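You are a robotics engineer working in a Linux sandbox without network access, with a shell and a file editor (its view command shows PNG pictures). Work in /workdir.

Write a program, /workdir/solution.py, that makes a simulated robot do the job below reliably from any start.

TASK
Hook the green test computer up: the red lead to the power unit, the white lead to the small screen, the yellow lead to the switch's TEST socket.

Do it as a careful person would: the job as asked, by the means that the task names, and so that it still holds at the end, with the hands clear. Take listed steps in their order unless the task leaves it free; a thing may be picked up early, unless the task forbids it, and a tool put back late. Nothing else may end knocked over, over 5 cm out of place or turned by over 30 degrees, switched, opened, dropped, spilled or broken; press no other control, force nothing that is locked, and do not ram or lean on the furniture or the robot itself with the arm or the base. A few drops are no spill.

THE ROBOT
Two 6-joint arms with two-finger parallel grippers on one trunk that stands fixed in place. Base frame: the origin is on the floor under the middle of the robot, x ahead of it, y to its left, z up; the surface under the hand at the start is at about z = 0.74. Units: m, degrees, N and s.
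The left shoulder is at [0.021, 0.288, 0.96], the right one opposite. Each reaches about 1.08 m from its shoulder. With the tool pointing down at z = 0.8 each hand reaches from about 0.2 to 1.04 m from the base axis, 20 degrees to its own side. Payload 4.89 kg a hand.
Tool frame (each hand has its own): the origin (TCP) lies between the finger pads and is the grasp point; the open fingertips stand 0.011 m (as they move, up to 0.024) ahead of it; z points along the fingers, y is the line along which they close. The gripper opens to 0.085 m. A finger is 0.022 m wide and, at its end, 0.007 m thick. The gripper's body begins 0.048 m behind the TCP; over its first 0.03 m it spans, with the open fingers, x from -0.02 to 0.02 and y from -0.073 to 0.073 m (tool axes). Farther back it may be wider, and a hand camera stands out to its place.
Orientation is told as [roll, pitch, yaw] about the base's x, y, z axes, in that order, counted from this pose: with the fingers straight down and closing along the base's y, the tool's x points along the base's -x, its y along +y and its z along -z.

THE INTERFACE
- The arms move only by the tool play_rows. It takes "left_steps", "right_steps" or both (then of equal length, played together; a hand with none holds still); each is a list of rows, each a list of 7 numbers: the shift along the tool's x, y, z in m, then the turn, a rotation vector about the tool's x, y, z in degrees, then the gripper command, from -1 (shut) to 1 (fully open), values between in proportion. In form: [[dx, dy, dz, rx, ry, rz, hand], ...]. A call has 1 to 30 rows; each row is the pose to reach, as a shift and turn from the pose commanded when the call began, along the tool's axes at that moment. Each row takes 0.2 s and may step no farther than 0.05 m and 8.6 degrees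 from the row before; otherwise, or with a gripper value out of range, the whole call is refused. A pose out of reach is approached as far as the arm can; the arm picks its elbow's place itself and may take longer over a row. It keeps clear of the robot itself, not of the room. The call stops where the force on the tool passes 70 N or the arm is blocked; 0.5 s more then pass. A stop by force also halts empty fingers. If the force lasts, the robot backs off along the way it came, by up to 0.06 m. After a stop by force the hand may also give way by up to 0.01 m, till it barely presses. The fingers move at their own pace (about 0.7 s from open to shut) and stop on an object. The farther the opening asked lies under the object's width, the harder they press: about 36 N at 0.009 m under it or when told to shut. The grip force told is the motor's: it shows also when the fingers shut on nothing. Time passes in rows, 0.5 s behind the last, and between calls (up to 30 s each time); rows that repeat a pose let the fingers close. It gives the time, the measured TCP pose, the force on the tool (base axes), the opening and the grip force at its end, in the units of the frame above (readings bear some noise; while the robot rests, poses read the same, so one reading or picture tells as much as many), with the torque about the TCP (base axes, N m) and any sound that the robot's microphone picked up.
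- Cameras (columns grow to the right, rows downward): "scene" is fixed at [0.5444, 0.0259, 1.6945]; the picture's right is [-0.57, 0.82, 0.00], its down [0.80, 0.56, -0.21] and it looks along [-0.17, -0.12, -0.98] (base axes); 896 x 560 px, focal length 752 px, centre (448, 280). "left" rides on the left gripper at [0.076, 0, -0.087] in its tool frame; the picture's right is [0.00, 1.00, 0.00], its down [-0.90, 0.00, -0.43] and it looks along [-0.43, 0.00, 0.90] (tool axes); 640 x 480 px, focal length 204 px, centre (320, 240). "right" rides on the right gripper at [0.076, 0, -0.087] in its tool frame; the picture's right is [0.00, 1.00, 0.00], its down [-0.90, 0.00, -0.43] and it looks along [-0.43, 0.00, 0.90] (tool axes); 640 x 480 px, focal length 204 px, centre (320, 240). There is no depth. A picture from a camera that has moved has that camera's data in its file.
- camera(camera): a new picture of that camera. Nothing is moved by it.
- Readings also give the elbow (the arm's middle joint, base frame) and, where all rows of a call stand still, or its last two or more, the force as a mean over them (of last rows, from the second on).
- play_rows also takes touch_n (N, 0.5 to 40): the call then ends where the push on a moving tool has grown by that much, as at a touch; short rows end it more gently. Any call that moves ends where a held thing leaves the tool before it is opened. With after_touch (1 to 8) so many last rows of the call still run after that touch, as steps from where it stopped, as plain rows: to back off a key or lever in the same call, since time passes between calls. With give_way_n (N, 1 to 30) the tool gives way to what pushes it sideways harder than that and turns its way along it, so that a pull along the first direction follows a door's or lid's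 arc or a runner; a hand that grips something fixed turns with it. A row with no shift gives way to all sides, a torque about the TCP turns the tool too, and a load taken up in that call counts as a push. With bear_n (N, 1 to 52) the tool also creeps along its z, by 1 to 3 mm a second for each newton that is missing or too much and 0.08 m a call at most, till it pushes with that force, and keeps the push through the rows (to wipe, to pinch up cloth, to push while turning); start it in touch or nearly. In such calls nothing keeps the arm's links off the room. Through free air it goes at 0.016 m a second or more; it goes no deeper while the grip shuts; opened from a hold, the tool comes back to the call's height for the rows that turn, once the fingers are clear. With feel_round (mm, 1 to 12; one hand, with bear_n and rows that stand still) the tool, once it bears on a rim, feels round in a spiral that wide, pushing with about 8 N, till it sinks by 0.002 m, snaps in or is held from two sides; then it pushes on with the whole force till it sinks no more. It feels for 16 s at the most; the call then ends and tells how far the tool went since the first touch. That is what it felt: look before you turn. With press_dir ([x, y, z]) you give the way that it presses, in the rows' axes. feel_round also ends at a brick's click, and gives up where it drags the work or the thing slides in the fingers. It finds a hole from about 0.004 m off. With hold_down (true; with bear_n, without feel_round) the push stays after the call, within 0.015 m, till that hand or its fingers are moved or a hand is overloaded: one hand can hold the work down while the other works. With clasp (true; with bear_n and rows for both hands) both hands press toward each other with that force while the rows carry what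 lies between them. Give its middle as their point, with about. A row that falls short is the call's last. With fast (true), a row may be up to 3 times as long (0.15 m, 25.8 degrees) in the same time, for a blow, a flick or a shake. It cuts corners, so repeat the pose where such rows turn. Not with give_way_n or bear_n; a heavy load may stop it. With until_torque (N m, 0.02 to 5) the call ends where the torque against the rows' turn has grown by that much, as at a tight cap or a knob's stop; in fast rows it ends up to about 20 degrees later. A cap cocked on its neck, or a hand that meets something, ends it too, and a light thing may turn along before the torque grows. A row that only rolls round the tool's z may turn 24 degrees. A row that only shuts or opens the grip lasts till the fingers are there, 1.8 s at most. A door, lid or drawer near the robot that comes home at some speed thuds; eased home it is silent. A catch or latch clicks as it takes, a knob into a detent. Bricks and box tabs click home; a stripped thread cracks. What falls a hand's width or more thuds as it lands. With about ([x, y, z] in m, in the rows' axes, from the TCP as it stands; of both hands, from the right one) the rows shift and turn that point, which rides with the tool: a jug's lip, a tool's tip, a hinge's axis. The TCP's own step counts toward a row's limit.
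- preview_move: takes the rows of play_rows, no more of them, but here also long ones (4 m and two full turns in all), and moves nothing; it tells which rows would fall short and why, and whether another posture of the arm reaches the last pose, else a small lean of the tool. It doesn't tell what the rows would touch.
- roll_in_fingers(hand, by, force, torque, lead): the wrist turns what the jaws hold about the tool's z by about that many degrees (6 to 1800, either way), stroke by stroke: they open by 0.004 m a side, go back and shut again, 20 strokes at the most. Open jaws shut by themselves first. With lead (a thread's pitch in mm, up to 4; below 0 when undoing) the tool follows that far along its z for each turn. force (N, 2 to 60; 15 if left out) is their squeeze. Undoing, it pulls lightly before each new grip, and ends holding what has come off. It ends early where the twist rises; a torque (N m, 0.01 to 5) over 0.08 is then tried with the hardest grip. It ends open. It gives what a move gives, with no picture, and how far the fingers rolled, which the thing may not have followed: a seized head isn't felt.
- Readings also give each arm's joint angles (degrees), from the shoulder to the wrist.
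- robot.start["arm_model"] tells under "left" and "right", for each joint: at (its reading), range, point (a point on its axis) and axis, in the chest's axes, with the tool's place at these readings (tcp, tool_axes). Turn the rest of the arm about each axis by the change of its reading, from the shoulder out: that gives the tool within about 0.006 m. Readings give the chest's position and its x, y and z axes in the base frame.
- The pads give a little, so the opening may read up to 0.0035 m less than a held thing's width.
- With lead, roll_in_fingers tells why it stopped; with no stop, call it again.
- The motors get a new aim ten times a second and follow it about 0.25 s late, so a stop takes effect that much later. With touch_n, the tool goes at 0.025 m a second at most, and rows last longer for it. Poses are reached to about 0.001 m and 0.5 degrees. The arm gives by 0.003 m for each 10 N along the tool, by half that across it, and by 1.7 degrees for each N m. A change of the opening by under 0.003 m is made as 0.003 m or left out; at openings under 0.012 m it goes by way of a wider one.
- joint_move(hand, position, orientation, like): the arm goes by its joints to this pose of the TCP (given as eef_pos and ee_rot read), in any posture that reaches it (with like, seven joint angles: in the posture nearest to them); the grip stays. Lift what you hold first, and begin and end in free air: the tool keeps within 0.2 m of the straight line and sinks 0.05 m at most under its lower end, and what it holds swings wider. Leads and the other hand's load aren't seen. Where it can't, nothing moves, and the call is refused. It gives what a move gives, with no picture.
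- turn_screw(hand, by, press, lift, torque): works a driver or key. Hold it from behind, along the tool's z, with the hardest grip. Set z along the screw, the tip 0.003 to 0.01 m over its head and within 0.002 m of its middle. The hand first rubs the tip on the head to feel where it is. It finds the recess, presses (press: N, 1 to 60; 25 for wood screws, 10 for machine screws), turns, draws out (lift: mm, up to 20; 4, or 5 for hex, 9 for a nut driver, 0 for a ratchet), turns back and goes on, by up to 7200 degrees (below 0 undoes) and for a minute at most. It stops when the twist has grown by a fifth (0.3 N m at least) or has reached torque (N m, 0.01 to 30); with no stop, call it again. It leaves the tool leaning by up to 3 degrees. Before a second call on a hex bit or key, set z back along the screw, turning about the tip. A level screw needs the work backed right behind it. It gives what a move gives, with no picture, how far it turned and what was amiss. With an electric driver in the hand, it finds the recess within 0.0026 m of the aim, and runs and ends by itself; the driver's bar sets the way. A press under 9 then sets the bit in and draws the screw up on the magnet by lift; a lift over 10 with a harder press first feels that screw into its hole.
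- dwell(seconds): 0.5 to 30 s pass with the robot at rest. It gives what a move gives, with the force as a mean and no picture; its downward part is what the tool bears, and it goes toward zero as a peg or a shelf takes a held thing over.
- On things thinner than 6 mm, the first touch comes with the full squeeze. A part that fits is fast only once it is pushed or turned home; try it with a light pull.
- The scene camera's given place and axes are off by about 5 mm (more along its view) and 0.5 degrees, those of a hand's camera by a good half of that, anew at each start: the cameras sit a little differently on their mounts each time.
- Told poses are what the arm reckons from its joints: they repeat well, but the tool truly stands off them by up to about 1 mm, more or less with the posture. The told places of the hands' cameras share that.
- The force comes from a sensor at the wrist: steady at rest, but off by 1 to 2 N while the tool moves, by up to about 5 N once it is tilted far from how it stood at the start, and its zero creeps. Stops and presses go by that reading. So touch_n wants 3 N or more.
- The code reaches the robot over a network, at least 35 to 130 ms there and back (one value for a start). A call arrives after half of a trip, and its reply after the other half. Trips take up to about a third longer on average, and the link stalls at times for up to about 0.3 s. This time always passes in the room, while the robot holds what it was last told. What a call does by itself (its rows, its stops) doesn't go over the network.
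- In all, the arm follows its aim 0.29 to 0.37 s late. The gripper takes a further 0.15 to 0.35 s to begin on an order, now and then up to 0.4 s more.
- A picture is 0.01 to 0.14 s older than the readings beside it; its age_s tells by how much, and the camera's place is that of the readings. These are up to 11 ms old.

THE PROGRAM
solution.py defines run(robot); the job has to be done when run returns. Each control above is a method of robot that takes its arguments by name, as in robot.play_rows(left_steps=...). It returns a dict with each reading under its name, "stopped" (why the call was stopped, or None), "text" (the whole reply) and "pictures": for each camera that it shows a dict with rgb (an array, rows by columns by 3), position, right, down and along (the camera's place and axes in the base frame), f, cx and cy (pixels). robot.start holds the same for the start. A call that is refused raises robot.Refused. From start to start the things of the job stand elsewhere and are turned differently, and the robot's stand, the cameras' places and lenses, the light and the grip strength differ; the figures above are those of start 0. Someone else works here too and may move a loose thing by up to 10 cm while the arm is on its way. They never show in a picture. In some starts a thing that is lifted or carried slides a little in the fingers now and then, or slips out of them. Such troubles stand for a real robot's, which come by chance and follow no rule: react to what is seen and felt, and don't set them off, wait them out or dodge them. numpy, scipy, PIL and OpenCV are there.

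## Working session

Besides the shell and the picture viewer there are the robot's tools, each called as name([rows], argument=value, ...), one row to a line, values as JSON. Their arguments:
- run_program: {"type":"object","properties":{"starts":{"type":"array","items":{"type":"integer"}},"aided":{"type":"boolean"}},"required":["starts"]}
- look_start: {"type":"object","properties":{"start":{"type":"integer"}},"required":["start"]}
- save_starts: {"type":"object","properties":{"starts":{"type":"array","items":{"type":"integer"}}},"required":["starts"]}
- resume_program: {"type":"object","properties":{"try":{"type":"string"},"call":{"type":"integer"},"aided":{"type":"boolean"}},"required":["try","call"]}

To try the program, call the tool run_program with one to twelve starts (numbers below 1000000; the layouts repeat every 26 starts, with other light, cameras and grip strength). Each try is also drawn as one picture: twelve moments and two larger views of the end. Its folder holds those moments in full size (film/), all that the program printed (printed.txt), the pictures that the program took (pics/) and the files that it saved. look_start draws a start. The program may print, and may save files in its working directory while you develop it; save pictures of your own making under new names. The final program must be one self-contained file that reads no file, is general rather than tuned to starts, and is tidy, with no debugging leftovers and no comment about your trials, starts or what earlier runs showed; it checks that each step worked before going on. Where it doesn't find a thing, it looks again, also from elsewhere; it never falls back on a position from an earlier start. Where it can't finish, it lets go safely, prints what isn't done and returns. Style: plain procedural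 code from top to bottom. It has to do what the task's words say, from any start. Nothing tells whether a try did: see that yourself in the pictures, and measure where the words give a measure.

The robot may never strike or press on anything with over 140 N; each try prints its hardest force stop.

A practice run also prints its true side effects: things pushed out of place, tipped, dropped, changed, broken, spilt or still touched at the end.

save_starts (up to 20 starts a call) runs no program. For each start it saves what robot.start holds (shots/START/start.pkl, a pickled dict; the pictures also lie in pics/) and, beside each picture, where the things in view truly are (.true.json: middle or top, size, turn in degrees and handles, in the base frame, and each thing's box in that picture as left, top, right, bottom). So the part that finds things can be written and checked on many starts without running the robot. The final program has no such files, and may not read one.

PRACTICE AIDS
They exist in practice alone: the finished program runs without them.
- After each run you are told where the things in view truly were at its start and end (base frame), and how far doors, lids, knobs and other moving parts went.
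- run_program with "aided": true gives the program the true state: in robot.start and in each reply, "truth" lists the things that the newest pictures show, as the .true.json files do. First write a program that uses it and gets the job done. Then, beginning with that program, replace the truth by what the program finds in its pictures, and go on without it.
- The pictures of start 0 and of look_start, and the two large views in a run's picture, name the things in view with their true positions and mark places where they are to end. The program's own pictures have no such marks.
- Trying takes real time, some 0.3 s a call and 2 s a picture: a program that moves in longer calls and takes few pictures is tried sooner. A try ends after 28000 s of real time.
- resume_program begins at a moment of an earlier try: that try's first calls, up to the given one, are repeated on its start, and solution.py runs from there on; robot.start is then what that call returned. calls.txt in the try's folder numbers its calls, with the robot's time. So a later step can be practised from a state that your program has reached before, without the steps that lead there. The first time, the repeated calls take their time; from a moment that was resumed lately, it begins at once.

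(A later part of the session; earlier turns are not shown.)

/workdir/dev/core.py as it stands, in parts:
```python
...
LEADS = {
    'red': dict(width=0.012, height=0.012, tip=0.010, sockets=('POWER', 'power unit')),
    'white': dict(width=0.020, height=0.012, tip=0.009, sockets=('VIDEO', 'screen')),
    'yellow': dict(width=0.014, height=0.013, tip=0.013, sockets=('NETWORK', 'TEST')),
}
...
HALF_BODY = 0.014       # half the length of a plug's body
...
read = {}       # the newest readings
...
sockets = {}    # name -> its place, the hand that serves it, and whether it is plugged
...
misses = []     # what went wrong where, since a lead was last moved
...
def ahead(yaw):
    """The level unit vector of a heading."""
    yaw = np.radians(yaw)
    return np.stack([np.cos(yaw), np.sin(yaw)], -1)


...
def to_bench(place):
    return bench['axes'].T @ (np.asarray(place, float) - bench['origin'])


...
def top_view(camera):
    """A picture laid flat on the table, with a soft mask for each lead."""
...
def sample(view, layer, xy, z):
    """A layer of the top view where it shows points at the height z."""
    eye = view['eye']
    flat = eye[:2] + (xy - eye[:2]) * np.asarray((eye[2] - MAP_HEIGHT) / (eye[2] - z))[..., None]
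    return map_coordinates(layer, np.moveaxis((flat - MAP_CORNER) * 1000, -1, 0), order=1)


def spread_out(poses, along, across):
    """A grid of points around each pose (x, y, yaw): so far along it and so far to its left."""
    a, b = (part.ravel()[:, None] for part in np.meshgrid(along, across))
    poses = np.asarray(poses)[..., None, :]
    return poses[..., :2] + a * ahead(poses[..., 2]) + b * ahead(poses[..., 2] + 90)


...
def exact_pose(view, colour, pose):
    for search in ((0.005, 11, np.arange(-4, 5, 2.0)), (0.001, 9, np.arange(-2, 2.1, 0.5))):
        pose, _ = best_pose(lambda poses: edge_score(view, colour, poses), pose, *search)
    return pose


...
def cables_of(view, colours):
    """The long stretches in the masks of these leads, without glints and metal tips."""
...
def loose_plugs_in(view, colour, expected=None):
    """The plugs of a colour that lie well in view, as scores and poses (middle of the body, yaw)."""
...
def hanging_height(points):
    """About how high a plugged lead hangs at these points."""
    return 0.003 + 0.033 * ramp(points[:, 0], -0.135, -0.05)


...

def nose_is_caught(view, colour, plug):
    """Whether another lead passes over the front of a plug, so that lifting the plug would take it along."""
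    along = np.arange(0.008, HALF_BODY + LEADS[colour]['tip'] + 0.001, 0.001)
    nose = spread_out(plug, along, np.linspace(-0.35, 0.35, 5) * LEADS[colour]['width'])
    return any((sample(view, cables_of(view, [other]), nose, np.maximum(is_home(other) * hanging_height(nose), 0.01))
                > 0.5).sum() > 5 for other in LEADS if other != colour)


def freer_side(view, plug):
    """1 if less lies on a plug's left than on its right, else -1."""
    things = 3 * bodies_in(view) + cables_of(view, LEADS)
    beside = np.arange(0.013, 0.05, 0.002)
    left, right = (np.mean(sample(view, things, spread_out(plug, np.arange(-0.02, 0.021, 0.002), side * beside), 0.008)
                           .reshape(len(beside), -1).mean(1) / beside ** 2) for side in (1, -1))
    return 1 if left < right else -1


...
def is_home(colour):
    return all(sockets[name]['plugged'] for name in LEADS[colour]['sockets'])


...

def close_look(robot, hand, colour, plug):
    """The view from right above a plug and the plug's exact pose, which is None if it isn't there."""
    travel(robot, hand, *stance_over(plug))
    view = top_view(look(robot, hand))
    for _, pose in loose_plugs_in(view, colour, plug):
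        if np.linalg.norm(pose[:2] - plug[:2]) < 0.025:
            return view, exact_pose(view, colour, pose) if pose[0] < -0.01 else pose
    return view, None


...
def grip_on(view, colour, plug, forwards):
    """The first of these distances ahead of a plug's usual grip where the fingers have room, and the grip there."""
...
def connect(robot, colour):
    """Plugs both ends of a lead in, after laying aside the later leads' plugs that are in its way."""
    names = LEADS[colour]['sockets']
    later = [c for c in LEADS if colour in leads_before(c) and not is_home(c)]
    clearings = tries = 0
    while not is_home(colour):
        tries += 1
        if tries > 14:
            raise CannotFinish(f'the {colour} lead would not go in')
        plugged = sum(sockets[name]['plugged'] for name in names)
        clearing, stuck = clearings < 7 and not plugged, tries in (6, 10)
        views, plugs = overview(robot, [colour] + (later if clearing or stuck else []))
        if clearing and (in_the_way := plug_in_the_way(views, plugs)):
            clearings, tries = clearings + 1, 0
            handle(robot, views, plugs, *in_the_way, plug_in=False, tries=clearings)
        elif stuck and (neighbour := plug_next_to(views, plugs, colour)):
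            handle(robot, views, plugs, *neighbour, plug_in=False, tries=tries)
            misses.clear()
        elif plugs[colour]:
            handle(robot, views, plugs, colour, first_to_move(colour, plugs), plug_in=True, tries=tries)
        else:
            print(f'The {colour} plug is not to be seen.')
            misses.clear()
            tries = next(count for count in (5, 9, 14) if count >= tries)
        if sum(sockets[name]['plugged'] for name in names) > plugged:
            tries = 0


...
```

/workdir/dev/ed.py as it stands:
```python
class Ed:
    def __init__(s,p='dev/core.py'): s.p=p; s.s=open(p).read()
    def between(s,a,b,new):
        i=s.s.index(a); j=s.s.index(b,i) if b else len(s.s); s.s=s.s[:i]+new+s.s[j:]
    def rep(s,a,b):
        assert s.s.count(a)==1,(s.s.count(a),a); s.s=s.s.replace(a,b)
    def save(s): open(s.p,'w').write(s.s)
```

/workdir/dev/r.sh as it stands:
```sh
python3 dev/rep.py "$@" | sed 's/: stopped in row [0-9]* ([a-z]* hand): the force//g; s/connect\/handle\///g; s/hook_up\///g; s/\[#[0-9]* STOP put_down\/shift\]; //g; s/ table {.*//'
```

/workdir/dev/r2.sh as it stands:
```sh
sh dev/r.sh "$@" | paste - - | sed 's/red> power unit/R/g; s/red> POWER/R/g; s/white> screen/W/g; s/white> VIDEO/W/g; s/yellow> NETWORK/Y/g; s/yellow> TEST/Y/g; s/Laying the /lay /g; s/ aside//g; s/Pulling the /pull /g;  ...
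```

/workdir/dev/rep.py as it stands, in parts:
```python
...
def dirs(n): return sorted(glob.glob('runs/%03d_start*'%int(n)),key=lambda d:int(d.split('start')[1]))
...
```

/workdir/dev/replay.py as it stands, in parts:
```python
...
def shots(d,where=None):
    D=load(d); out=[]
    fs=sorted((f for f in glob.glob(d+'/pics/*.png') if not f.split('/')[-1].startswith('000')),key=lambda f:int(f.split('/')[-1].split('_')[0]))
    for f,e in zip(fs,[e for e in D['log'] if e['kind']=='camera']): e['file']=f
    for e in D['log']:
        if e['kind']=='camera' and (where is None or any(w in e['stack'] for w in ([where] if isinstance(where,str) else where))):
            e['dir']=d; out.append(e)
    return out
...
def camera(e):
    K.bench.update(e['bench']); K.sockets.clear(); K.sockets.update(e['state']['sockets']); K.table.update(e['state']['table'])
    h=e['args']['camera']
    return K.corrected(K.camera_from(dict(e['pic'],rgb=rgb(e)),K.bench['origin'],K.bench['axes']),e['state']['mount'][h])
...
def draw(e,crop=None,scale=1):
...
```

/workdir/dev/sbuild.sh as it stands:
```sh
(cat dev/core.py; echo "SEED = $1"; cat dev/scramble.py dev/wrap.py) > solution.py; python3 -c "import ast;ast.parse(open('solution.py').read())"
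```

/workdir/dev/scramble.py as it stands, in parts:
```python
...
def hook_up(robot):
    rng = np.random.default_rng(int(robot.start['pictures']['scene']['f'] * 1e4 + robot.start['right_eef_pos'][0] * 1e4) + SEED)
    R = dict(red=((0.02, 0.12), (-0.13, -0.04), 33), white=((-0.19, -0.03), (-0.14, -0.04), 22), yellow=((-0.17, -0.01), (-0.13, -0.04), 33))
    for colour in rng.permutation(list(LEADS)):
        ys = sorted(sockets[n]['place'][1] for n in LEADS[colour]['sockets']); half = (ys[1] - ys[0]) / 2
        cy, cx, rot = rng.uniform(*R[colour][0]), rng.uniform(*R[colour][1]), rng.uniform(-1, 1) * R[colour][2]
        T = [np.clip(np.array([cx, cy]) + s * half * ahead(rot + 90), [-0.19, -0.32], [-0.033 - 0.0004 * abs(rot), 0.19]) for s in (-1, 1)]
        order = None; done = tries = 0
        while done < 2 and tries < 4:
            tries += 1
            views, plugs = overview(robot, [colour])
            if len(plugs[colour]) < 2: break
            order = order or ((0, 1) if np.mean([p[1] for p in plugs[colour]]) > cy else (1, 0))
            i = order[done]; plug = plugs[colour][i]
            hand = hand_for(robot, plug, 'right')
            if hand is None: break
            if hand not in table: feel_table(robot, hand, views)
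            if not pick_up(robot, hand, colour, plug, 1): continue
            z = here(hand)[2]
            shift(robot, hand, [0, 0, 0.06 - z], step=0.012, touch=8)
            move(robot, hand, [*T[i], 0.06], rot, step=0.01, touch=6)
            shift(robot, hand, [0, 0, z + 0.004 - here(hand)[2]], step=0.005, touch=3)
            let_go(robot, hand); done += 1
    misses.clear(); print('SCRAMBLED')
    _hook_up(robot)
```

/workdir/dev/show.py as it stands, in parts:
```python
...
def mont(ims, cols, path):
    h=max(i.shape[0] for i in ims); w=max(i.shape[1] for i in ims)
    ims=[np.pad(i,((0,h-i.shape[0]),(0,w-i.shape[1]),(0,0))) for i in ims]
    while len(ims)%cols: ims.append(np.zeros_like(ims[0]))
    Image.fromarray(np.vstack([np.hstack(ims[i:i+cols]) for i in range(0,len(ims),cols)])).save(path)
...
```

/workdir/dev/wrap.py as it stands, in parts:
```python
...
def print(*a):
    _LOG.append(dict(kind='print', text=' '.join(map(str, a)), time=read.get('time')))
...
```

run_program(starts=[220,222,227,209,210,211], aided=true)

```text
start 220: the program ran to its end; ended at 855 s after 598 calls; force stops 0; side effects: none; picture: runs/020_start220/film.png
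truly, at the start (base frame, m): red lead middle [0.65, -0.029, 0.743]; red plug middle [0.705, 0.053, 0.746], turned -64.0 degrees; red plug middle [0.749, -0.037, 0.746], turned -64.0 degrees; white lead middle [0.7, -0.227, 0.743]; white plug middle [0.806, -0.082, 0.746], turned -87.0 degrees; white plug middle [0.813, -0.368, 0.746], turned -90.0 degrees; yellow lead middle [0.711, -0.179, 0.743]; yellow plug middle [0.792, -0.139, 0.746], turned -92.0 degrees; yellow plug middle [0.785, -0.224, 0.746], turned -92.0 degrees; yellow clamp bar middle [0.66, 0.35, 0.745], turned -88.0 degrees; red tray middle [0.77, 0.285, 0.753], turned -90.0 degrees; battery unit case middle [0.765, 0.46, 0.765], turned -90.0 degrees; blue battery middle [0.662, 0.505, 0.749], turned -2.0 degrees
truly, at the end (base frame, m): red lead middle [0.771, 0.04, 0.767]; red plug middle [0.855, 0.09, 0.776], turned -90.0 degrees; red plug middle [0.856, -0.01, 0.776], turned -90.0 degrees; white lead middle [0.769, -0.194, 0.758]; white plug middle [0.853, -0.061, 0.776], turned -95.0 degrees; white plug middle [0.854, -0.35, 0.776], turned -91.0 degrees; yellow lead middle [0.787, -0.168, 0.763]; yellow plug middle [0.857, -0.114, 0.775], turned -90.0 degrees; yellow plug middle [0.857, -0.2, 0.776], turned -90.0 degrees; yellow clamp bar middle [0.66, 0.35, 0.745], turned -88.0 degrees; battery unit case middle [0.765, 0.46, 0.765], turned -90.0 degrees; red tray middle [0.77, 0.285, 0.753], turned -90.0 degrees
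6 plugged; []

start 222: the program ran to its end; ended at 631 s after 485 calls; force stops 0; side effects: none; picture: runs/020_start222/film.png
truly, at the start (base frame, m): red lead middle [0.646, -0.045, 0.743]; red plug middle [0.739, -0.012, 0.746], turned -101.0 degrees; red plug middle [0.72, -0.111, 0.746], turned -101.0 degrees; white lead middle [0.621, -0.321, 0.743]; white plug middle [0.722, -0.172, 0.746], turned -87.0 degrees; white plug middle [0.736, -0.46, 0.746], turned -87.0 degrees; yellow lead middle [0.675, -0.267, 0.743]; yellow plug middle [0.749, -0.218, 0.746], turned -86.0 degrees; yellow plug middle [0.755, -0.304, 0.746], turned -86.0 degrees; yellow clamp bar middle [0.61, 0.25, 0.745], turned -88.0 degrees; red tray middle [0.72, 0.185, 0.753], turned -90.0 degrees; battery unit case middle [0.715, 0.36, 0.765], turned -90.0 degrees
truly, at the end (base frame, m): red lead middle [0.721, -0.06, 0.768]; red plug middle [0.806, -0.01, 0.776], turned -90.0 degrees; red plug middle [0.805, -0.11, 0.776], turned -90.0 degrees; white lead middle [0.658, -0.321, 0.749]; white plug middle [0.722, -0.171, 0.746], turned -86.0 degrees; white plug middle [0.805, -0.45, 0.776], turned -90.0 degrees; yellow lead middle [0.673, -0.223, 0.747]; yellow plug middle [0.741, -0.166, 0.758], turned -79.0 degrees; yellow plug middle [0.756, -0.249, 0.746], turned -77.0 degrees; yellow clamp bar middle [0.61, 0.25, 0.745], turned -88.0 degrees; battery unit case middle [0.715, 0.36, 0.765], turned -90.0 degrees; red tray middle [0.72, 0.185, 0.753], turned -90.0 degrees
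3 plugged; ['Cannot finish: the white lead would not go in']

start 227: the program ran to its end; ended at 723 s after 506 calls; force stops 0; side effects: none; picture: runs/020_start227/film.png
truly, at the start (base frame, m): red lead middle [0.681, -0.012, 0.743]; red plug middle [0.756, 0.052, 0.746], turned -80.0 degrees; red plug middle [0.773, -0.046, 0.746], turned -80.0 degrees; white lead middle [0.643, -0.221, 0.743]; white plug middle [0.773, -0.097, 0.746], turned -100.0 degrees; white plug middle [0.726, -0.381, 0.746], turned -99.0 degrees; yellow lead middle [0.718, -0.234, 0.743]; yellow plug middle [0.801, -0.204, 0.746], turned -100.0 degrees; yellow plug middle [0.786, -0.289, 0.746], turned -100.0 degrees; red tray middle [0.77, 0.235, 0.753], turned -90.0 degrees; yellow clamp bar middle [0.66, 0.3, 0.745], turned -88.0 degrees; battery unit case middle [0.765, 0.41, 0.765], turned -90.0 degrees; blue battery middle [0.662, 0.455, 0.749], turned -2.0 degrees; pencil middle [0.985, 0.205, 0.744], turned 8.0 degrees; parts bin middle [0.99, 0.35, 0.802], turned -90.0 degrees; insulating tape middle [0.895, 0.49, 0.749], turned -90.0 degrees
truly, at the end (base frame, m): red lead middle [0.771, -0.011, 0.766]; red plug middle [0.855, 0.04, 0.776], turned -90.0 degrees; red plug middle [0.855, -0.06, 0.776], turned -90.0 degrees; white lead middle [0.749, -0.256, 0.755]; white plug middle [0.855, -0.112, 0.776], turned -90.0 degrees; white plug middle [0.855, -0.4, 0.776], turned -90.0 degrees; yellow lead middle [0.78, -0.207, 0.77]; yellow plug middle [0.857, -0.164, 0.776], turned -90.0 degrees; yellow plug middle [0.857, -0.25, 0.776], turned -90.0 degrees; yellow clamp bar middle [0.66, 0.3, 0.745], turned -88.0 degrees; battery unit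 case middle [0.765, 0.41, 0.765], turned -90.0 degrees; red tray middle [0.77, 0.235, 0.753], turned -90.0 degrees
6 plugged; []

start 209: the program ran to its end; ended at 1057 s after 756 calls; force stops 0; side effects: none; picture: runs/020_start209/film.png
truly, at the start (base frame, m): red lead middle [0.66, 0.052, 0.743]; red plug middle [0.739, 0.111, 0.746], turned -83.0 degrees; red plug middle [0.751, 0.012, 0.746], turned -83.0 degrees; white lead middle [0.637, -0.22, 0.743]; white plug middle [0.751, -0.08, 0.746], turned -92.0 degrees; white plug middle [0.74, -0.368, 0.746], turned -92.0 degrees; yellow lead middle [0.603, -0.063, 0.743]; yellow plug middle [0.687, -0.037, 0.746], turned -101.0 degrees; yellow plug middle [0.67, -0.121, 0.747], turned -102.0 degrees; yellow clamp bar middle [0.61, 0.35, 0.745], turned -88.0 degrees; red tray middle [0.72, 0.285, 0.753], turned -90.0 degrees; battery unit case middle [0.715, 0.46, 0.765], turned -90.0 degrees; blue battery middle [0.612, 0.505, 0.749], turned -2.0 degrees; pencil middle [0.935, 0.255, 0.744], turned 8.0 degrees; parts bin middle [0.94, 0.4, 0.802], turned -90.0 degrees; insulating tape middle [0.845, 0.54, 0.749], turned -90.0 degrees
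truly, at the end (base frame, m): red lead middle [0.722, 0.031, 0.764]; red plug middle [0.805, 0.09, 0.776], turned -89.0 degrees; red plug middle [0.805, -0.011, 0.775], turned -88.0 degrees; white lead middle [0.699, -0.206, 0.755]; white plug middle [0.805, -0.062, 0.776], turned -90.0 degrees; white plug middle [0.805, -0.35, 0.776], turned -90.0 degrees; yellow lead middle [0.73, -0.156, 0.77]; yellow plug middle [0.807, -0.114, 0.776], turned -90.0 degrees; yellow plug middle [0.807, -0.2, 0.776], turned -90.0 degrees; yellow clamp bar middle [0.61, 0.35, 0.745], turned -88.0 degrees; battery unit case middle [0.715, 0.46, 0.765], turned -90.0 degrees; red tray middle [0.72, 0.285, 0.753], turned -90.0 degrees
6 plugged; []

start 210: the program ran to its end; ended at 679 s after 478 calls; force stops 0; side effects: none; picture: runs/020_start210/film.png
truly, at the start (base frame, m): red lead middle [0.693, -0.07, 0.749]; red plug middle [0.754, 0.007, 0.746], turned -69.0 degrees; red plug middle [0.79, -0.086, 0.746], turned -69.0 degrees; white lead middle [0.552, -0.113, 0.737]; white plug middle [0.696, -0.006, 0.746], turned -107.0 degrees; white plug middle [0.614, -0.283, 0.746], turned -106.0 degrees; yellow lead middle [0.666, -0.224, 0.743]; yellow plug middle [0.753, -0.206, 0.746], turned -107.0 degrees; yellow plug middle [0.728, -0.288, 0.746], turned -107.0 degrees; red tray middle [0.72, 0.235, 0.753], turned -90.0 degrees; yellow clamp bar middle [0.61, 0.3, 0.745], turned -88.0 degrees; battery unit case middle [0.715, 0.41, 0.765], turned -90.0 degrees; blue battery middle [0.612, 0.455, 0.749], turned -2.0 degrees; pencil middle [0.935, 0.205, 0.744], turned 8.0 degrees; parts bin middle [0.94, 0.35, 0.802], turned -90.0 degrees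; insulating tape middle [0.845, 0.49, 0.749], turned -90.0 degrees
truly, at the end (base frame, m): red lead middle [0.72, -0.009, 0.774]; red plug middle [0.805, 0.04, 0.776], turned -90.0 degrees; red plug middle [0.805, -0.06, 0.776], turned -90.0 degrees; white lead middle [0.699, -0.257, 0.755]; white plug middle [0.805, -0.112, 0.776], turned -90.0 degrees; white plug middle [0.805, -0.4, 0.776], turned -90.0 degrees; yellow lead middle [0.73, -0.207, 0.769]; yellow plug middle [0.807, -0.164, 0.776], turned -90.0 degrees; yellow plug middle [0.807, -0.25, 0.776], turned -90.0 degrees; yellow clamp bar middle [0.61, 0.3, 0.745], turned -88.0 degrees; battery unit case middle [0.715, 0.41, 0.765], turned -90.0 degrees; red tray middle [0.72, 0.235, 0.753], turned -90.0 degrees
6 plugged; []

start 211: the program ran to its end; ended at 817 s after 607 calls; force stops 0; side effects: none; picture: runs/020_start211/film.png
truly, at the start (base frame, m): red lead middle [0.657, 0.005, 0.743]; red plug middle [0.738, 0.062, 0.746], turned -85.0 degrees; red plug middle [0.746, -0.037, 0.746], turned -85.0 degrees; white lead middle [0.524, -0.061, 0.741]; white plug middle [0.676, 0.035, 0.746], turned -111.0 degrees; white plug middle [0.573, -0.235, 0.746], turned -111.0 degrees; yellow lead middle [0.634, -0.159, 0.743]; yellow plug middle [0.69, -0.09, 0.746], turned -68.0 degrees; yellow plug middle [0.722, -0.17, 0.746], turned -68.0 degrees; red tray middle [0.67, 0.285, 0.753], turned -90.0 degrees; yellow clamp bar middle [0.56, 0.35, 0.745], turned -88.0 degrees; battery unit case middle [0.665, 0.46, 0.765], turned -90.0 degrees; blue battery middle [0.562, 0.505, 0.749], turned -2.0 degrees; pencil middle [0.885, 0.255, 0.744], turned 8.0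 degrees
truly, at the end (base frame, m): red lead middle [0.671, 0.04, 0.765]; red plug middle [0.755, 0.09, 0.776], turned -90.0 degrees; red plug middle [0.755, -0.01, 0.776], turned -90.0 degrees; white lead middle [0.649, -0.205, 0.756]; white plug middle [0.755, -0.062, 0.776], turned -90.0 degrees; white plug middle [0.755, -0.35, 0.776], turned -90.0 degrees; yellow lead middle [0.681, -0.159, 0.769]; yellow plug middle [0.757, -0.114, 0.776], turned -90.0 degrees; yellow plug middle [0.757, -0.2, 0.776], turned -89.0 degrees; yellow clamp bar middle [0.56, 0.35, 0.745], turned -88.0 degrees; red tray middle [0.67, 0.285, 0.753], turned -90.0 degrees
6 plugged; []
```

```bash
cd /workdir && cat > dev/r3.sh <<'E'
sh dev/r2.sh "$@" | sed 's/\t.*SCRAMBLED;//; s/pick_up\///g; s/pull_clear\///g; s/fingers did not get the/MISS/g; s/Not done.*//; s/ is not where it was seen/ gone/g; s/ is not to be seen/ unseen/g' | cut -c1-900
E
sh dev/r3.sh 020; python dev/story.py 20 222:"[3,5,6,-1]" 220:"[-6,-5,-4,-3,-2,-1]" 209:"[-2,-1]"
```

```text
209 (L1) t=1057 pics 142 lay red; R; pull red; R; lay yellow; lay yellow; white gone; W; white gone; white unseen; pull yellow; pull white; pull white; pull white; pull yellow; W; Y; Y
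210 (L2) t=678 pics 82 R; R; W; white gone; white unseen; pull white; W; Y; Y
211 (L3) t=817 pics 105 lay white; R; [#283 STOP pinch/move]; MISS red; [#298 STOP pinch/move]; MISS red; pull red; R; W; W; Y; yellow gone; yellow unseen; pull yellow; pull yellow; Y
220 (L12) t=855 pics 87 lay white; R; pull red; R; W; pull white; [#380 STOP pinch/move]; MISS white; lay white; W; Y; pull yellow; [#479 STOP pull_cable/pinch/move]; [#496 STOP push_home/carry/rise/shift: stopped in row 5 (right hand): the held ]; yellow did not go home: NETWORK; [#516 STOP push_home/carry/rise/shift]; yellow did not go home: NETWORK; pull yellow; Y
222 (L14) t=631 pics 114 R; R; W; white unseen; [#382 STOP pinch/move]; MISS yellow; white unseen; MISS yellow; white unseen; Cannot finish: the white lead would not go in; 
227 (L19) t=723 pics 74 R; pull red; [#229 STOP pull_cable/pinch/move]; pull red; lay red; [#289 STOP pinch/move]; MISS red; [#304 STOP pinch/move]; MISS red; pull white; R; W; W; Y; Y
```

View /workdir/tmp/a.png

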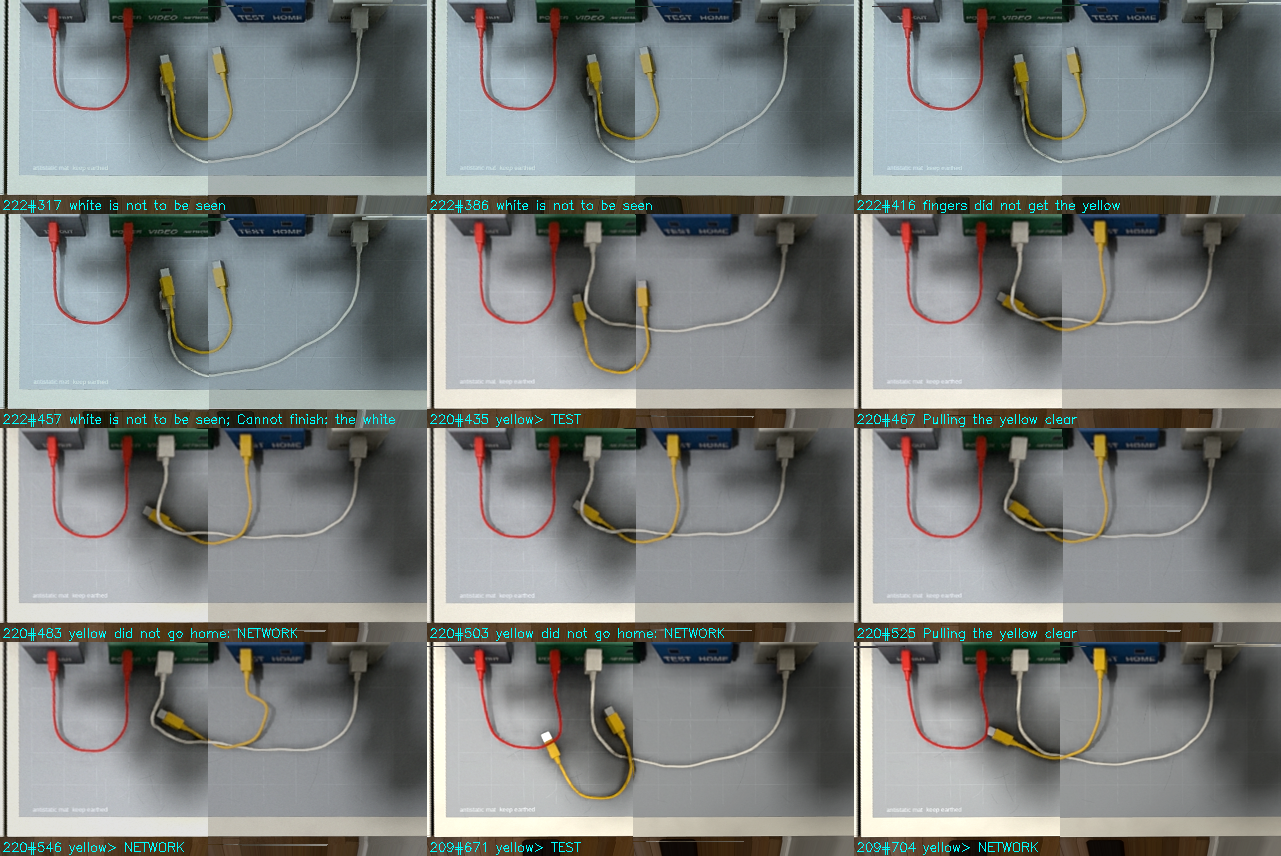

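```bash
cd /workdir && cat > dev/e1.py <<'E'
import sys; sys.path.insert(0,'dev')
from ed import Ed
E=Ed()
E.between('def nose_is_caught','def freer_side','''def is_covered(view, colour, plug):
    """Whether another lead passes over a plug, so that lifting the plug would take it along."""
    along = np.arange(0.004 - HALF_BODY, HALF_BODY + LEADS[colour]['tip'] + 0.001, 0.001)
    top = spread_out(plug, along, np.linspace(-0.35, 0.35, 5) * LEADS[colour]['width'])
    heights = {other: np.maximum(is_home(other) * hanging_height(top), 0.01) for other in LEADS if other != colour}
    return any((sample(view, cables_of(view, [other]), top, z) > 0.5).sum() > 5 for other, z in heights.items())


''')
E.rep("nose_is_caught(view, colour, plug):\n        if pull","is_covered(view, colour, plug):\n        if pull")
E.rep('''plug_in=False, tries=tries)
            misses.clear()
''','''plug_in=False, tries=tries)
''')
E.rep('''is not to be seen.')
            misses.clear()
''','''is not to be seen.')
            misses[:] = [miss for miss in misses if miss[0] != 'nothing']
''')
E.save()
s=open('dev/scramble.py').read()
a=s.index("    for colour in rng.permutation"); b=s.index("        order = None")
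s=s[:a]+'''    while True:
        G = {}
        for colour in LEADS:
            ys = sorted(sockets[n]['place'][1] for n in LEADS[colour]['sockets']); half = (ys[1] - ys[0]) / 2
            cy, cx, rot = rng.uniform(*R[colour][0]), rng.uniform(*R[colour][1]), rng.uniform(-1, 1) * R[colour][2]
            G[colour] = cy, rot, [np.clip(np.array([cx, cy]) + s * half * ahead(rot + 90), [-0.19, -0.32], [-0.033 - 0.0004 * abs(rot), 0.19]) for s in (-1, 1)]
        P = np.array([p for g in G.values() for p in g[2]])
        if (np.linalg.norm(P[:, None] - P, axis=2) + np.eye(6)).min() > 0.041: break
    for colour in rng.permutation(list(LEADS)):
        cy, rot, T = G[colour]
'''+s[b:]
open('dev/scramble2.py','w').write(s)
E
python dev/e1.py; cat > dev/cov.py <<'E'
import sys; sys.path.insert(0,'dev')
from replay import *
ims=[]; N=0
for n in sys.argv[1:]:
  for d in dirs(n):
    for e in shots(d,'close_look'):
        cam=camera(e); V=K.top_view(cam); p=K.to_bench(e['read'][e['args']['camera']+'_eef_pos'])
        C=[(np.linalg.norm(q[:2]-p[:2]),c,q) for c in K.LEADS for s,q in K.loose_plugs_in(V,c,p)]
        if not C: continue
        dist,c,q=min(C,key=lambda t:t[0])
        if dist>.025 or q[0]>-.01: continue
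        q=K.exact_pose(V,c,q); N+=1
        if K.is_covered(V,c,q):
            im=draw(e,(p[0],p[1],.05),1.5)[0][0]; cv2.putText(im,c+(' grip' if K.grip_on(V,c,q,[0])[1] else ''),(2,145),0,.4,(0,255,255)); ims.append(im)
print(N,len(ims)); mont(ims[:27],9,'tmp/a.png')
E
time python dev/cov.py 16 17
```

```text
177 1
real	2m43.107s
user	2m43.820s
sys	0m0.504s
```

View /workdir/tmp/a.png

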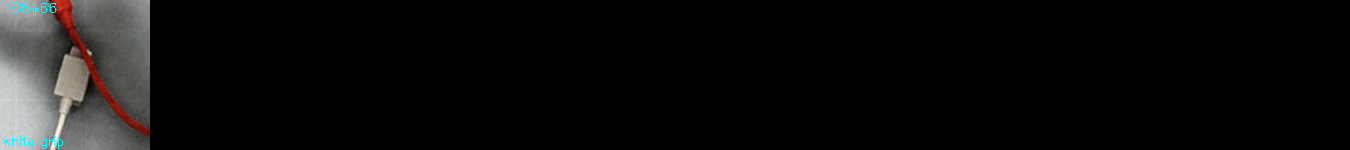

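```bash
cd /workdir && sed -i 's/scramble.py/scramble2.py/' dev/sbuild.sh && sh dev/sbuild.sh 2
```

```text
(no output)
```

run_program(starts=[234,235,236,237,238,239,240,241,242,243,244,245], aided=true)

```text
start 234: the program ran to its end; ended at 658 s after 445 calls; force stops 0; side effects: none; picture: runs/021_start234/film.png
truly, at the start (base frame, m): red lead middle [0.446, 0.004, 0.743]; red plug middle [0.519, 0.073, 0.746], turned -75.0 degrees; red plug middle [0.539, -0.025, 0.746], turned -77.0 degrees; white lead middle [0.421, -0.122, 0.743]; white plug middle [0.525, 0.028, 0.746], turned -85.0 degrees; white plug middle [0.535, -0.261, 0.746], turned -89.0 degrees; yellow lead middle [0.456, -0.117, 0.743]; yellow plug middle [0.533, -0.073, 0.746], turned -89.0 degrees; yellow plug middle [0.534, -0.159, 0.746], turned -89.0 degrees; pencil middle [0.685, 0.255, 0.744], turned 8.0 degrees; parts bin middle [0.69, 0.4, 0.802], turned -90.0 degrees; red tray middle [0.47, 0.285, 0.753], turned -90.0 degrees; used adapter board middle [0.778, 0.38, 0.748], turned -82.0 degrees; used adapter board middle [0.745, 0.415, 0.748], turned -104.0 degrees; used adapter board middle [0.86, 0.245, 0.744], turned -142.0 degrees; battery unit case middle [0.465, 0.46, 0.765], turned -90.0 degrees
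truly, at the end (base frame, m): red lead middle [0.471, 0.041, 0.765]; red plug middle [0.556, 0.09, 0.776], turned -90.0 degrees; red plug middle [0.555, -0.01, 0.776], turned -90.0 degrees; white lead middle [0.449, -0.205, 0.756]; white plug middle [0.555, -0.062, 0.776], turned -90.0 degrees; white plug middle [0.554, -0.35, 0.776], turned -90.0 degrees; yellow lead middle [0.48, -0.157, 0.769]; yellow plug middle [0.557, -0.114, 0.776], turned -90.0 degrees; yellow plug middle [0.556, -0.2, 0.776], turned -90.0 degrees; red tray middle [0.47, 0.285, 0.753], turned -90.0 degrees; battery unit case middle [0.465, 0.46, 0.765], turned -90.0 degrees; parts bin middle [0.69, 0.4, 0.802], turned -90.0 degrees; yellow clamp bar middle [0.36, 0.35, 0.745], turned -88.0 degrees; pencil middle [0.685, 0.255, 0.744], turned 8.0 degrees
6 plugged; []

start 235: the program ran to its end; ended at 729 s after 488 calls; force stops 0; side effects: none; picture: runs/021_start235/film.png
truly, at the start (base frame, m): red lead middle [0.66, 0.052, 0.743]; red plug middle [0.739, 0.111, 0.746], turned -83.0 degrees; red plug middle [0.751, 0.012, 0.746], turned -83.0 degrees; white lead middle [0.637, -0.22, 0.743]; white plug middle [0.751, -0.08, 0.746], turned -92.0 degrees; white plug middle [0.74, -0.368, 0.746], turned -92.0 degrees; yellow lead middle [0.603, -0.063, 0.743]; yellow plug middle [0.687, -0.037, 0.746], turned -101.0 degrees; yellow plug middle [0.67, -0.121, 0.747], turned -102.0 degrees; yellow clamp bar middle [0.61, 0.35, 0.745], turned -88.0 degrees; red tray middle [0.72, 0.285, 0.753], turned -90.0 degrees
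truly, at the end (base frame, m): red lead middle [0.721, 0.04, 0.767]; red plug middle [0.805, 0.09, 0.776], turned -90.0 degrees; red plug middle [0.806, -0.01, 0.776], turned -90.0 degrees; white lead middle [0.699, -0.205, 0.756]; white plug middle [0.805, -0.062, 0.776], turned -90.0 degrees; white plug middle [0.805, -0.35, 0.776], turned -90.0 degrees; yellow lead middle [0.73, -0.157, 0.77]; yellow plug middle [0.807, -0.114, 0.776], turned -90.0 degrees; yellow plug middle [0.807, -0.2, 0.776], turned -90.0 degrees; yellow clamp bar middle [0.61, 0.35, 0.745], turned -88.0 degrees; battery unit case middle [0.715, 0.46, 0.765], turned -90.0 degrees; red tray middle [0.72, 0.285, 0.753], turned -90.0 degrees
6 plugged; []

start 236: the program ran to its end; ended at 888 s after 593 calls; force stops 0; side effects: none; picture: runs/021_start236/film.png
truly, at the start (base frame, m): red lead middle [0.693, -0.07, 0.749]; red plug middle [0.754, 0.007, 0.746], turned -69.0 degrees; red plug middle [0.79, -0.086, 0.746], turned -69.0 degrees; white lead middle [0.552, -0.113, 0.737]; white plug middle [0.696, -0.006, 0.746], turned -107.0 degrees; white plug middle [0.614, -0.282, 0.746], turned -106.0 degrees; yellow lead middle [0.666, -0.224, 0.743]; yellow plug middle [0.753, -0.206, 0.746], turned -107.0 degrees; yellow plug middle [0.728, -0.288, 0.746], turned -107.0 degrees; yellow clamp bar middle [0.61, 0.3, 0.745], turned -88.0 degrees; red tray middle [0.72, 0.235, 0.753], turned -90.0 degrees; battery unit case middle [0.715, 0.41, 0.765], turned -90.0 degrees; blue battery middle [0.612, 0.455, 0.749], turned -2.0 degrees
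truly, at the end (base frame, m): red lead middle [0.72, -0.009, 0.774]; red plug middle [0.805, 0.04, 0.776], turned -90.0 degrees; red plug middle [0.805, -0.06, 0.776], turned -90.0 degrees; white lead middle [0.696, -0.245, 0.754]; white plug middle [0.805, -0.112, 0.776], turned -90.0 degrees; white plug middle [0.804, -0.399, 0.776], turned -96.0 degrees; yellow lead middle [0.73, -0.207, 0.77]; yellow plug middle [0.807, -0.164, 0.776], turned -90.0 degrees; yellow plug middle [0.807, -0.25, 0.776], turned -90.0 degrees; yellow clamp bar middle [0.61, 0.3, 0.745], turned -88.0 degrees; battery unit case middle [0.715, 0.41, 0.765], turned -90.0 degrees; red tray middle [0.72, 0.235, 0.753], turned -90.0 degrees
6 plugged; []

start 237: the program ran to its end; ended at 617 s after 422 calls; force stops 0; side effects: none; picture: runs/021_start237/film.png
truly, at the start (base frame, m): red lead middle [0.657, 0.005, 0.743]; red plug middle [0.738, 0.062, 0.746], turned -85.0 degrees; red plug middle [0.746, -0.037, 0.746], turned -85.0 degrees; white lead middle [0.524, -0.061, 0.741]; white plug middle [0.676, 0.035, 0.746], turned -111.0 degrees; white plug middle [0.573, -0.235, 0.746], turned -111.0 degrees; yellow lead middle [0.634, -0.159, 0.743]; yellow plug middle [0.69, -0.09, 0.746], turned -68.0 degrees; yellow plug middle [0.722, -0.17, 0.746], turned -68.0 degrees; red tray middle [0.67, 0.285, 0.753], turned -90.0 degrees; yellow clamp bar middle [0.56, 0.35, 0.745], turned -88.0 degrees; pencil middle [0.885, 0.255, 0.744], turned 8.0 degrees; battery unit case middle [0.665, 0.46, 0.765], turned -90.0 degrees
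truly, at the end (base frame, m): red lead middle [0.671, 0.041, 0.767]; red plug middle [0.755, 0.09, 0.776], turned -90.0 degrees; red plug middle [0.756, -0.01, 0.776], turned -90.0 degrees; white lead middle [0.649, -0.205, 0.755]; white plug middle [0.755, -0.062, 0.776], turned -90.0 degrees; white plug middle [0.755, -0.35, 0.776], turned -90.0 degrees; yellow lead middle [0.68, -0.157, 0.768]; yellow plug middle [0.757, -0.114, 0.775], turned -90.0 degrees; yellow plug middle [0.757, -0.2, 0.776], turned -90.0 degrees; yellow clamp bar middle [0.56, 0.35, 0.745], turned -88.0 degrees; red tray middle [0.67, 0.285, 0.753], turned -90.0 degrees
6 plugged; []

start 238: the program ran to its end; ended at 1170 s after 806 calls; force stops 0; side effects: none; picture: runs/021_start238/film.png
truly, at the start (base frame, m): red lead middle [0.447, -0.039, 0.743]; red plug middle [0.524, 0.022, 0.746], turned -82.0 degrees; red plug middle [0.538, -0.077, 0.746], turned -82.0 degrees; white lead middle [0.311, -0.047, 0.739]; white plug middle [0.462, 0.051, 0.746], turned -110.0 degrees; white plug middle [0.362, -0.219, 0.746], turned -110.0 degrees; yellow lead middle [0.453, -0.225, 0.743]; yellow plug middle [0.525, -0.174, 0.746], turned -84.0 degrees; yellow plug middle [0.534, -0.259, 0.746], turned -84.0 degrees; red tray middle [0.47, 0.285, 0.753], turned -90.0 degrees; pencil middle [0.685, 0.255, 0.744], turned 8.0 degrees; parts bin middle [0.69, 0.4, 0.802], turned -90.0 degrees; yellow clamp bar middle [0.36, 0.35, 0.745], turned -88.0 degrees
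truly, at the end (base frame, m): red lead middle [0.471, 0.037, 0.767]; red plug middle [0.555, 0.09, 0.776], turned -90.0 degrees; red plug middle [0.556, -0.01, 0.776], turned -89.0 degrees; white lead middle [0.45, -0.198, 0.754]; white plug middle [0.555, -0.062, 0.776], turned -90.0 degrees; white plug middle [0.555, -0.349, 0.776], turned -93.0 degrees; yellow lead middle [0.479, -0.157, 0.769]; yellow plug middle [0.556, -0.114, 0.776], turned -90.0 degrees; yellow plug middle [0.556, -0.2, 0.776], turned -90.0 degrees; red tray middle [0.47, 0.285, 0.753], turned -90.0 degrees; parts bin middle [0.69, 0.4, 0.802], turned -90.0 degrees; pencil middle [0.685, 0.255, 0.744], turned 8.0 degrees
6 plugged; []

start 239: the program ran to its end; ended at 617 s after 428 calls; force stops 0; side effects: none; picture: runs/021_start239/film.png
truly, at the start (base frame, m): red lead middle [0.721, -0.022, 0.749]; red plug middle [0.774, 0.061, 0.746], turned -64.0 degrees; red plug middle [0.818, -0.029, 0.746], turned -64.0 degrees; white lead middle [0.666, -0.195, 0.743]; white plug middle [0.762, -0.043, 0.746], turned -86.0 degrees; white plug middle [0.784, -0.33, 0.746], turned -86.0 degrees; yellow lead middle [0.715, -0.128, 0.743]; yellow plug middle [0.799, -0.101, 0.746], turned -101.0 degrees; yellow plug middle [0.783, -0.185, 0.746], turned -101.0 degrees; yellow clamp bar middle [0.66, 0.35, 0.745], turned -88.0 degrees; red tray middle [0.77, 0.285, 0.753], turned -90.0 degrees
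truly, at the end (base frame, m): red lead middle [0.771, 0.038, 0.765]; red plug middle [0.855, 0.09, 0.776], turned -90.0 degrees; red plug middle [0.855, -0.01, 0.775], turned -90.0 degrees; white lead middle [0.749, -0.205, 0.754]; white plug middle [0.855, -0.062, 0.775], turned -90.0 degrees; white plug middle [0.855, -0.35, 0.776], turned -90.0 degrees; yellow lead middle [0.78, -0.157, 0.769]; yellow plug middle [0.856, -0.114, 0.776], turned -90.0 degrees; yellow plug middle [0.857, -0.2, 0.776], turned -90.0 degrees; yellow clamp bar middle [0.66, 0.35, 0.745], turned -88.0 degrees; battery unit case middle [0.765, 0.46, 0.765], turned -90.0 degrees; red tray middle [0.77, 0.285, 0.753], turned -90.0 degrees
6 plugged; []

start 240: the program ran to its end; ended at 698 s after 469 calls; force stops 0; side effects: none; picture: runs/021_start240/film.png
truly, at the start (base frame, m): red lead middle [0.607, 0.056, 0.743]; red plug middle [0.706, 0.063, 0.746], turned -116.0 degrees; red plug middle [0.661, -0.027, 0.746], turned -116.0 degrees; white lead middle [0.553, -0.193, 0.743]; white plug middle [0.684, -0.07, 0.746], turned -100.0 degrees; white plug middle [0.635, -0.353, 0.746], turned -100.0 degrees; yellow lead middle [0.649, -0.151, 0.743]; yellow plug middle [0.737, -0.145, 0.746], turned -115.0 degrees; yellow plug middle [0.7, -0.223, 0.746], turned -115.0 degrees; red tray middle [0.67, 0.285, 0.753], turned -90.0 degrees; yellow clamp bar middle [0.56, 0.35, 0.745], turned -88.0 degrees
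truly, at the end (base frame, m): red lead middle [0.67, 0.04, 0.767]; red plug middle [0.754, 0.09, 0.776], turned -90.0 degrees; red plug middle [0.756, -0.01, 0.776], turned -90.0 degrees; white lead middle [0.648, -0.205, 0.754]; white plug middle [0.754, -0.062, 0.776], turned -90.0 degrees; white plug middle [0.755, -0.35, 0.775], turned -90.0 degrees; yellow lead middle [0.68, -0.157, 0.769]; yellow plug middle [0.757, -0.114, 0.776], turned -90.0 degrees; yellow plug middle [0.757, -0.2, 0.776], turned -90.0 degrees; yellow clamp bar middle [0.56, 0.35, 0.745], turned -88.0 degrees; battery unit case middle [0.665, 0.46, 0.765], turned -90.0 degrees; red tray middle [0.67, 0.285, 0.753], turned -90.0 degrees
6 plugged; []

start 241: the program ran to its end; ended at 729 s after 483 calls; force stops 0; side effects: none; picture: runs/021_start241/film.png
truly, at the start (base frame, m): red lead middle [0.726, -0.05, 0.743]; red plug middle [0.79, 0.026, 0.746], turned -70.0 degrees; red plug middle [0.824, -0.068, 0.746], turned -70.0 degrees; white lead middle [0.611, -0.251, 0.74]; white plug middle [0.67, -0.081, 0.746], turned -73.0 degrees; white plug middle [0.757, -0.356, 0.746], turned -72.0 degrees; yellow lead middle [0.754, -0.258, 0.743]; yellow plug middle [0.837, -0.226, 0.746], turned -98.0 degrees; yellow plug middle [0.825, -0.312, 0.746], turned -98.0 degrees; yellow clamp bar middle [0.66, 0.3, 0.745], turned -88.0 degrees; red tray middle [0.77, 0.235, 0.753], turned -90.0 degrees
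truly, at the end (base frame, m): red lead middle [0.771, -0.01, 0.767]; red plug middle [0.855, 0.04, 0.776], turned -90.0 degrees; red plug middle [0.856, -0.06, 0.776], turned -90.0 degrees; white lead middle [0.749, -0.255, 0.755]; white plug middle [0.855, -0.112, 0.776], turned -90.0 degrees; white plug middle [0.855, -0.4, 0.776], turned -90.0 degrees; yellow lead middle [0.78, -0.207, 0.77]; yellow plug middle [0.857, -0.164, 0.776], turned -90.0 degrees; yellow plug middle [0.857, -0.25, 0.776], turned -90.0 degrees; yellow clamp bar middle [0.66, 0.3, 0.745], turned -88.0 degrees; blue battery middle [0.662, 0.455, 0.749], turned -2.0 degrees; battery unit case middle [0.765, 0.41, 0.765], turned -90.0 degrees; red tray middle [0.77, 0.235, 0.753], turned -90.0 degrees
6 plugged; []

start 242: the program ran to its end; ended at 699 s after 478 calls; force stops 0; side effects: none; picture: runs/021_start242/film.png
truly, at the start (base frame, m): red lead middle [0.737, 0.08, 0.743]; red plug middle [0.833, 0.096, 0.746], turned -110.0 degrees; red plug middle [0.799, 0.002, 0.746], turned -112.0 degrees; white lead middle [0.649, -0.149, 0.743]; white plug middle [0.725, 0.013, 0.746], turned -79.0 degrees; white plug middle [0.785, -0.268, 0.746], turned -78.0 degrees; yellow lead middle [0.739, -0.136, 0.743]; yellow plug middle [0.828, -0.136, 0.746], turned -119.0 degrees; yellow plug middle [0.786, -0.211, 0.746], turned -119.0 degrees; yellow clamp bar middle [0.66, 0.35, 0.745], turned -88.0 degrees; red tray middle [0.77, 0.285, 0.753], turned -90.0 degrees
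truly, at the end (base frame, m): red lead middle [0.771, 0.04, 0.769]; red plug middle [0.856, 0.09, 0.776], turned -90.0 degrees; red plug middle [0.855, -0.01, 0.777], turned -90.0 degrees; white lead middle [0.748, -0.206, 0.755]; white plug middle [0.854, -0.062, 0.776], turned -90.0 degrees; white plug middle [0.854, -0.35, 0.776], turned -90.0 degrees; yellow lead middle [0.78, -0.157, 0.77]; yellow plug middle [0.856, -0.114, 0.776], turned -90.0 degrees; yellow plug middle [0.857, -0.2, 0.776], turned -90.0 degrees; yellow clamp bar middle [0.66, 0.35, 0.745], turned -88.0 degrees; battery unit case middle [0.765, 0.46, 0.765], turned -90.0 degrees; red tray middle [0.77, 0.285, 0.753], turned -90.0 degrees
6 plugged; []

start 243: the program ran to its end; ended at 1220 s after 878 calls; force stops 0; side effects: none; picture: runs/021_start243/film.png
truly, at the start (base frame, m): red lead middle [0.637, 0.054, 0.743]; red plug middle [0.735, 0.049, 0.746], turned -123.0 degrees; red plug middle [0.68, -0.035, 0.746], turned -123.0 degrees; white lead middle [0.645, -0.266, 0.743]; white plug middle [0.763, -0.131, 0.746], turned -94.0 degrees; white plug middle [0.743, -0.418, 0.746], turned -94.0 degrees; yellow lead middle [0.705, -0.186, 0.743]; yellow plug middle [0.793, -0.19, 0.746], turned -121.0 degrees; yellow plug middle [0.749, -0.263, 0.746], turned -121.0 degrees; red tray middle [0.72, 0.235, 0.753], turned -90.0 degrees; yellow clamp bar middle [0.61, 0.3, 0.745], turned -88.0 degrees; battery unit case middle [0.715, 0.41, 0.765], turned -90.0 degrees; blue battery middle [0.612, 0.455, 0.749], turned -2.0 degrees; pencil middle [0.935, 0.205, 0.744], turned 8.0 degrees; parts bin middle [0.94, 0.35, 0.802], turned -90.0 degrees
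truly, at the end (base frame, m): red lead middle [0.722, -0.017, 0.776]; red plug middle [0.804, 0.04, 0.776], turned -90.0 degrees; red plug middle [0.805, -0.06, 0.776], turned -90.0 degrees; white lead middle [0.712, -0.224, 0.762]; white plug middle [0.793, -0.051, 0.752], turned -66.0 degrees; white plug middle [0.804, -0.399, 0.776], turned -93.0 degrees; yellow lead middle [0.691, -0.204, 0.743]; yellow plug middle [0.77, -0.164, 0.746], turned -91.0 degrees; yellow plug middle [0.767, -0.252, 0.746], turned -96.0 degrees; yellow clamp bar middle [0.61, 0.3, 0.745], turned -88.0 degrees; battery unit case middle [0.715, 0.41, 0.765], turned -90.0 degrees; red tray middle [0.72, 0.235, 0.753], turned -90.0 degrees
3 plugged; ['Cannot finish: the white lead would not go in']

start 244: the program ran to its end; ended at 653 s after 441 calls; force stops 0; side effects: none; picture: runs/021_start244/film.png
truly, at the start (base frame, m): red lead middle [0.631, 0.008, 0.744]; red plug middle [0.683, 0.097, 0.746], turned -60.0 degrees; red plug middle [0.734, -0.013, 0.746], turned -74.0 degrees; white lead middle [0.594, -0.027, 0.742]; white plug middle [0.755, 0.024, 0.746], turned -129.0 degrees; white plug middle [0.605, -0.219, 0.746], turned -135.0 degrees; yellow lead middle [0.71, -0.154, 0.743]; yellow plug middle [0.798, -0.144, 0.746], turned -112.0 degrees; yellow plug middle [0.765, -0.224, 0.746], turned -112.0 degrees; red tray middle [0.72, 0.285, 0.753], turned -90.0 degrees; yellow clamp bar middle [0.61, 0.35, 0.745], turned -88.0 degrees; battery unit case middle [0.715, 0.46, 0.765], turned -90.0 degrees; blue battery middle [0.612, 0.505, 0.749], turned -2.0 degrees
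truly, at the end (base frame, m): red lead middle [0.721, 0.04, 0.766]; red plug middle [0.806, 0.09, 0.776], turned -90.0 degrees; red plug middle [0.806, -0.01, 0.776], turned -90.0 degrees; white lead middle [0.699, -0.206, 0.755]; white plug middle [0.805, -0.062, 0.776], turned -90.0 degrees; white plug middle [0.805, -0.35, 0.776], turned -90.0 degrees; yellow lead middle [0.73, -0.157, 0.77]; yellow plug middle [0.807, -0.114, 0.776], turned -90.0 degrees; yellow plug middle [0.807, -0.2, 0.776], turned -90.0 degrees; yellow clamp bar middle [0.61, 0.35, 0.745], turned -88.0 degrees; battery unit case middle [0.715, 0.46, 0.765], turned -90.0 degrees; red tray middle [0.72, 0.285, 0.753], turned -90.0 degrees
6 plugged; []

start 245: the program ran to its end; ended at 732 s after 465 calls; force stops 0; side effects: none; picture: runs/021_start245/film.png
truly, at the start (base frame, m): red lead middle [0.722, 0.007, 0.743]; red plug middle [0.787, 0.081, 0.746], turned -70.0 degrees; red plug middle [0.819, -0.013, 0.746], turned -71.0 degrees; white lead middle [0.705, -0.076, 0.743]; white plug middle [0.839, 0.032, 0.746], turned -105.0 degrees; white plug middle [0.783, -0.248, 0.746], turned -111.0 degrees; yellow lead middle [0.752, -0.149, 0.743]; yellow plug middle [0.815, -0.087, 0.746], turned -75.0 degrees; yellow plug middle [0.838, -0.17, 0.746], turned -75.0 degrees; yellow clamp bar middle [0.66, 0.35, 0.745], turned -88.0 degrees; red tray middle [0.77, 0.285, 0.753], turned -90.0 degrees
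truly, at the end (base frame, m): red lead middle [0.77, 0.04, 0.767]; red plug middle [0.855, 0.09, 0.776], turned -90.0 degrees; red plug middle [0.854, -0.01, 0.776], turned -90.0 degrees; white lead middle [0.749, -0.205, 0.755]; white plug middle [0.854, -0.062, 0.776], turned -90.0 degrees; white plug middle [0.855, -0.35, 0.776], turned -90.0 degrees; yellow lead middle [0.78, -0.157, 0.769]; yellow plug middle [0.857, -0.114, 0.776], turned -90.0 degrees; yellow plug middle [0.857, -0.2, 0.776], turned -90.0 degrees; yellow clamp bar middle [0.66, 0.35, 0.745], turned -88.0 degrees; battery unit case middle [0.765, 0.46, 0.765], turned -90.0 degrees; red tray middle [0.77, 0.285, 0.753], turned -90.0 degrees
6 plugged; []
```

```bash
cd /workdir && cp dev/core.py dev/core_v5.py; sh dev/r3.sh 021; python dev/story.py 21 243:"[0,1,2,3,4,5,6,7,8,9,10,11,12,14,-1]"
```

```text
234 (L0) t=658 pics 63 lay yellow; lay white; R; R; W; W; Y; Y
235 (L1) t=729 pics 72 lay yellow; lay yellow; R; R; W; W; [#399 STOP push_home/carry/rise/shift: stopped in row 6 (right hand): the held ]; yellow did not go home: NETWORK; Y; Y
236 (L2) t=888 pics 103 R; R; W; white gone; white unseen; lay yellow; pull white; pull white; pull white; lay yellow; W; Y; Y
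237 (L3) t=617 pics 60 R; R; W; pull white; W; Y; Y
238 (L4) t=1170 pics 132 R; pull red; pull red; pull red; pull red; pull red; pull white; pull red; [#386 STOP pull_cable/pinch/move]; pull red; lay red; lay white; R; lay yellow; W; pull white; white unseen; lay yellow; pull white; pull white; W; Y; Y
239 (L5) t=617 pics 60 R; [#233 STOP pinch/move]; R; W; pull white; W; Y; Y
240 (L6) t=698 pics 66 lay yellow; lay yellow; lay white; R; R; W; W; Y; Y
241 (L7) t=729 pics 80 lay yellow; lay yellow; R; R; W; W; Y; Y
242 (L8) t=699 pics 81 R; R; white gone; pull white; pull white; W; W; Y; Y
243 (L9) t=1220 pics 185 lay yellow; lay yellow; lay white; R; [#413 STOP pinch/move]; MISS red; pull red; pull red; pull red; pull red; lay white; R; W; white unseen; lay yellow; white gone; white unseen; lay yellow; white unseen; Cannot finish: the white lead would not go in; 
244 (L10) t=653 pics 63 R; R; W; pull white; W; Y; Y
245 (L11) t=732 pics 66 lay yellow; lay yellow; lay white; R; R; W; W; Y; Y
```

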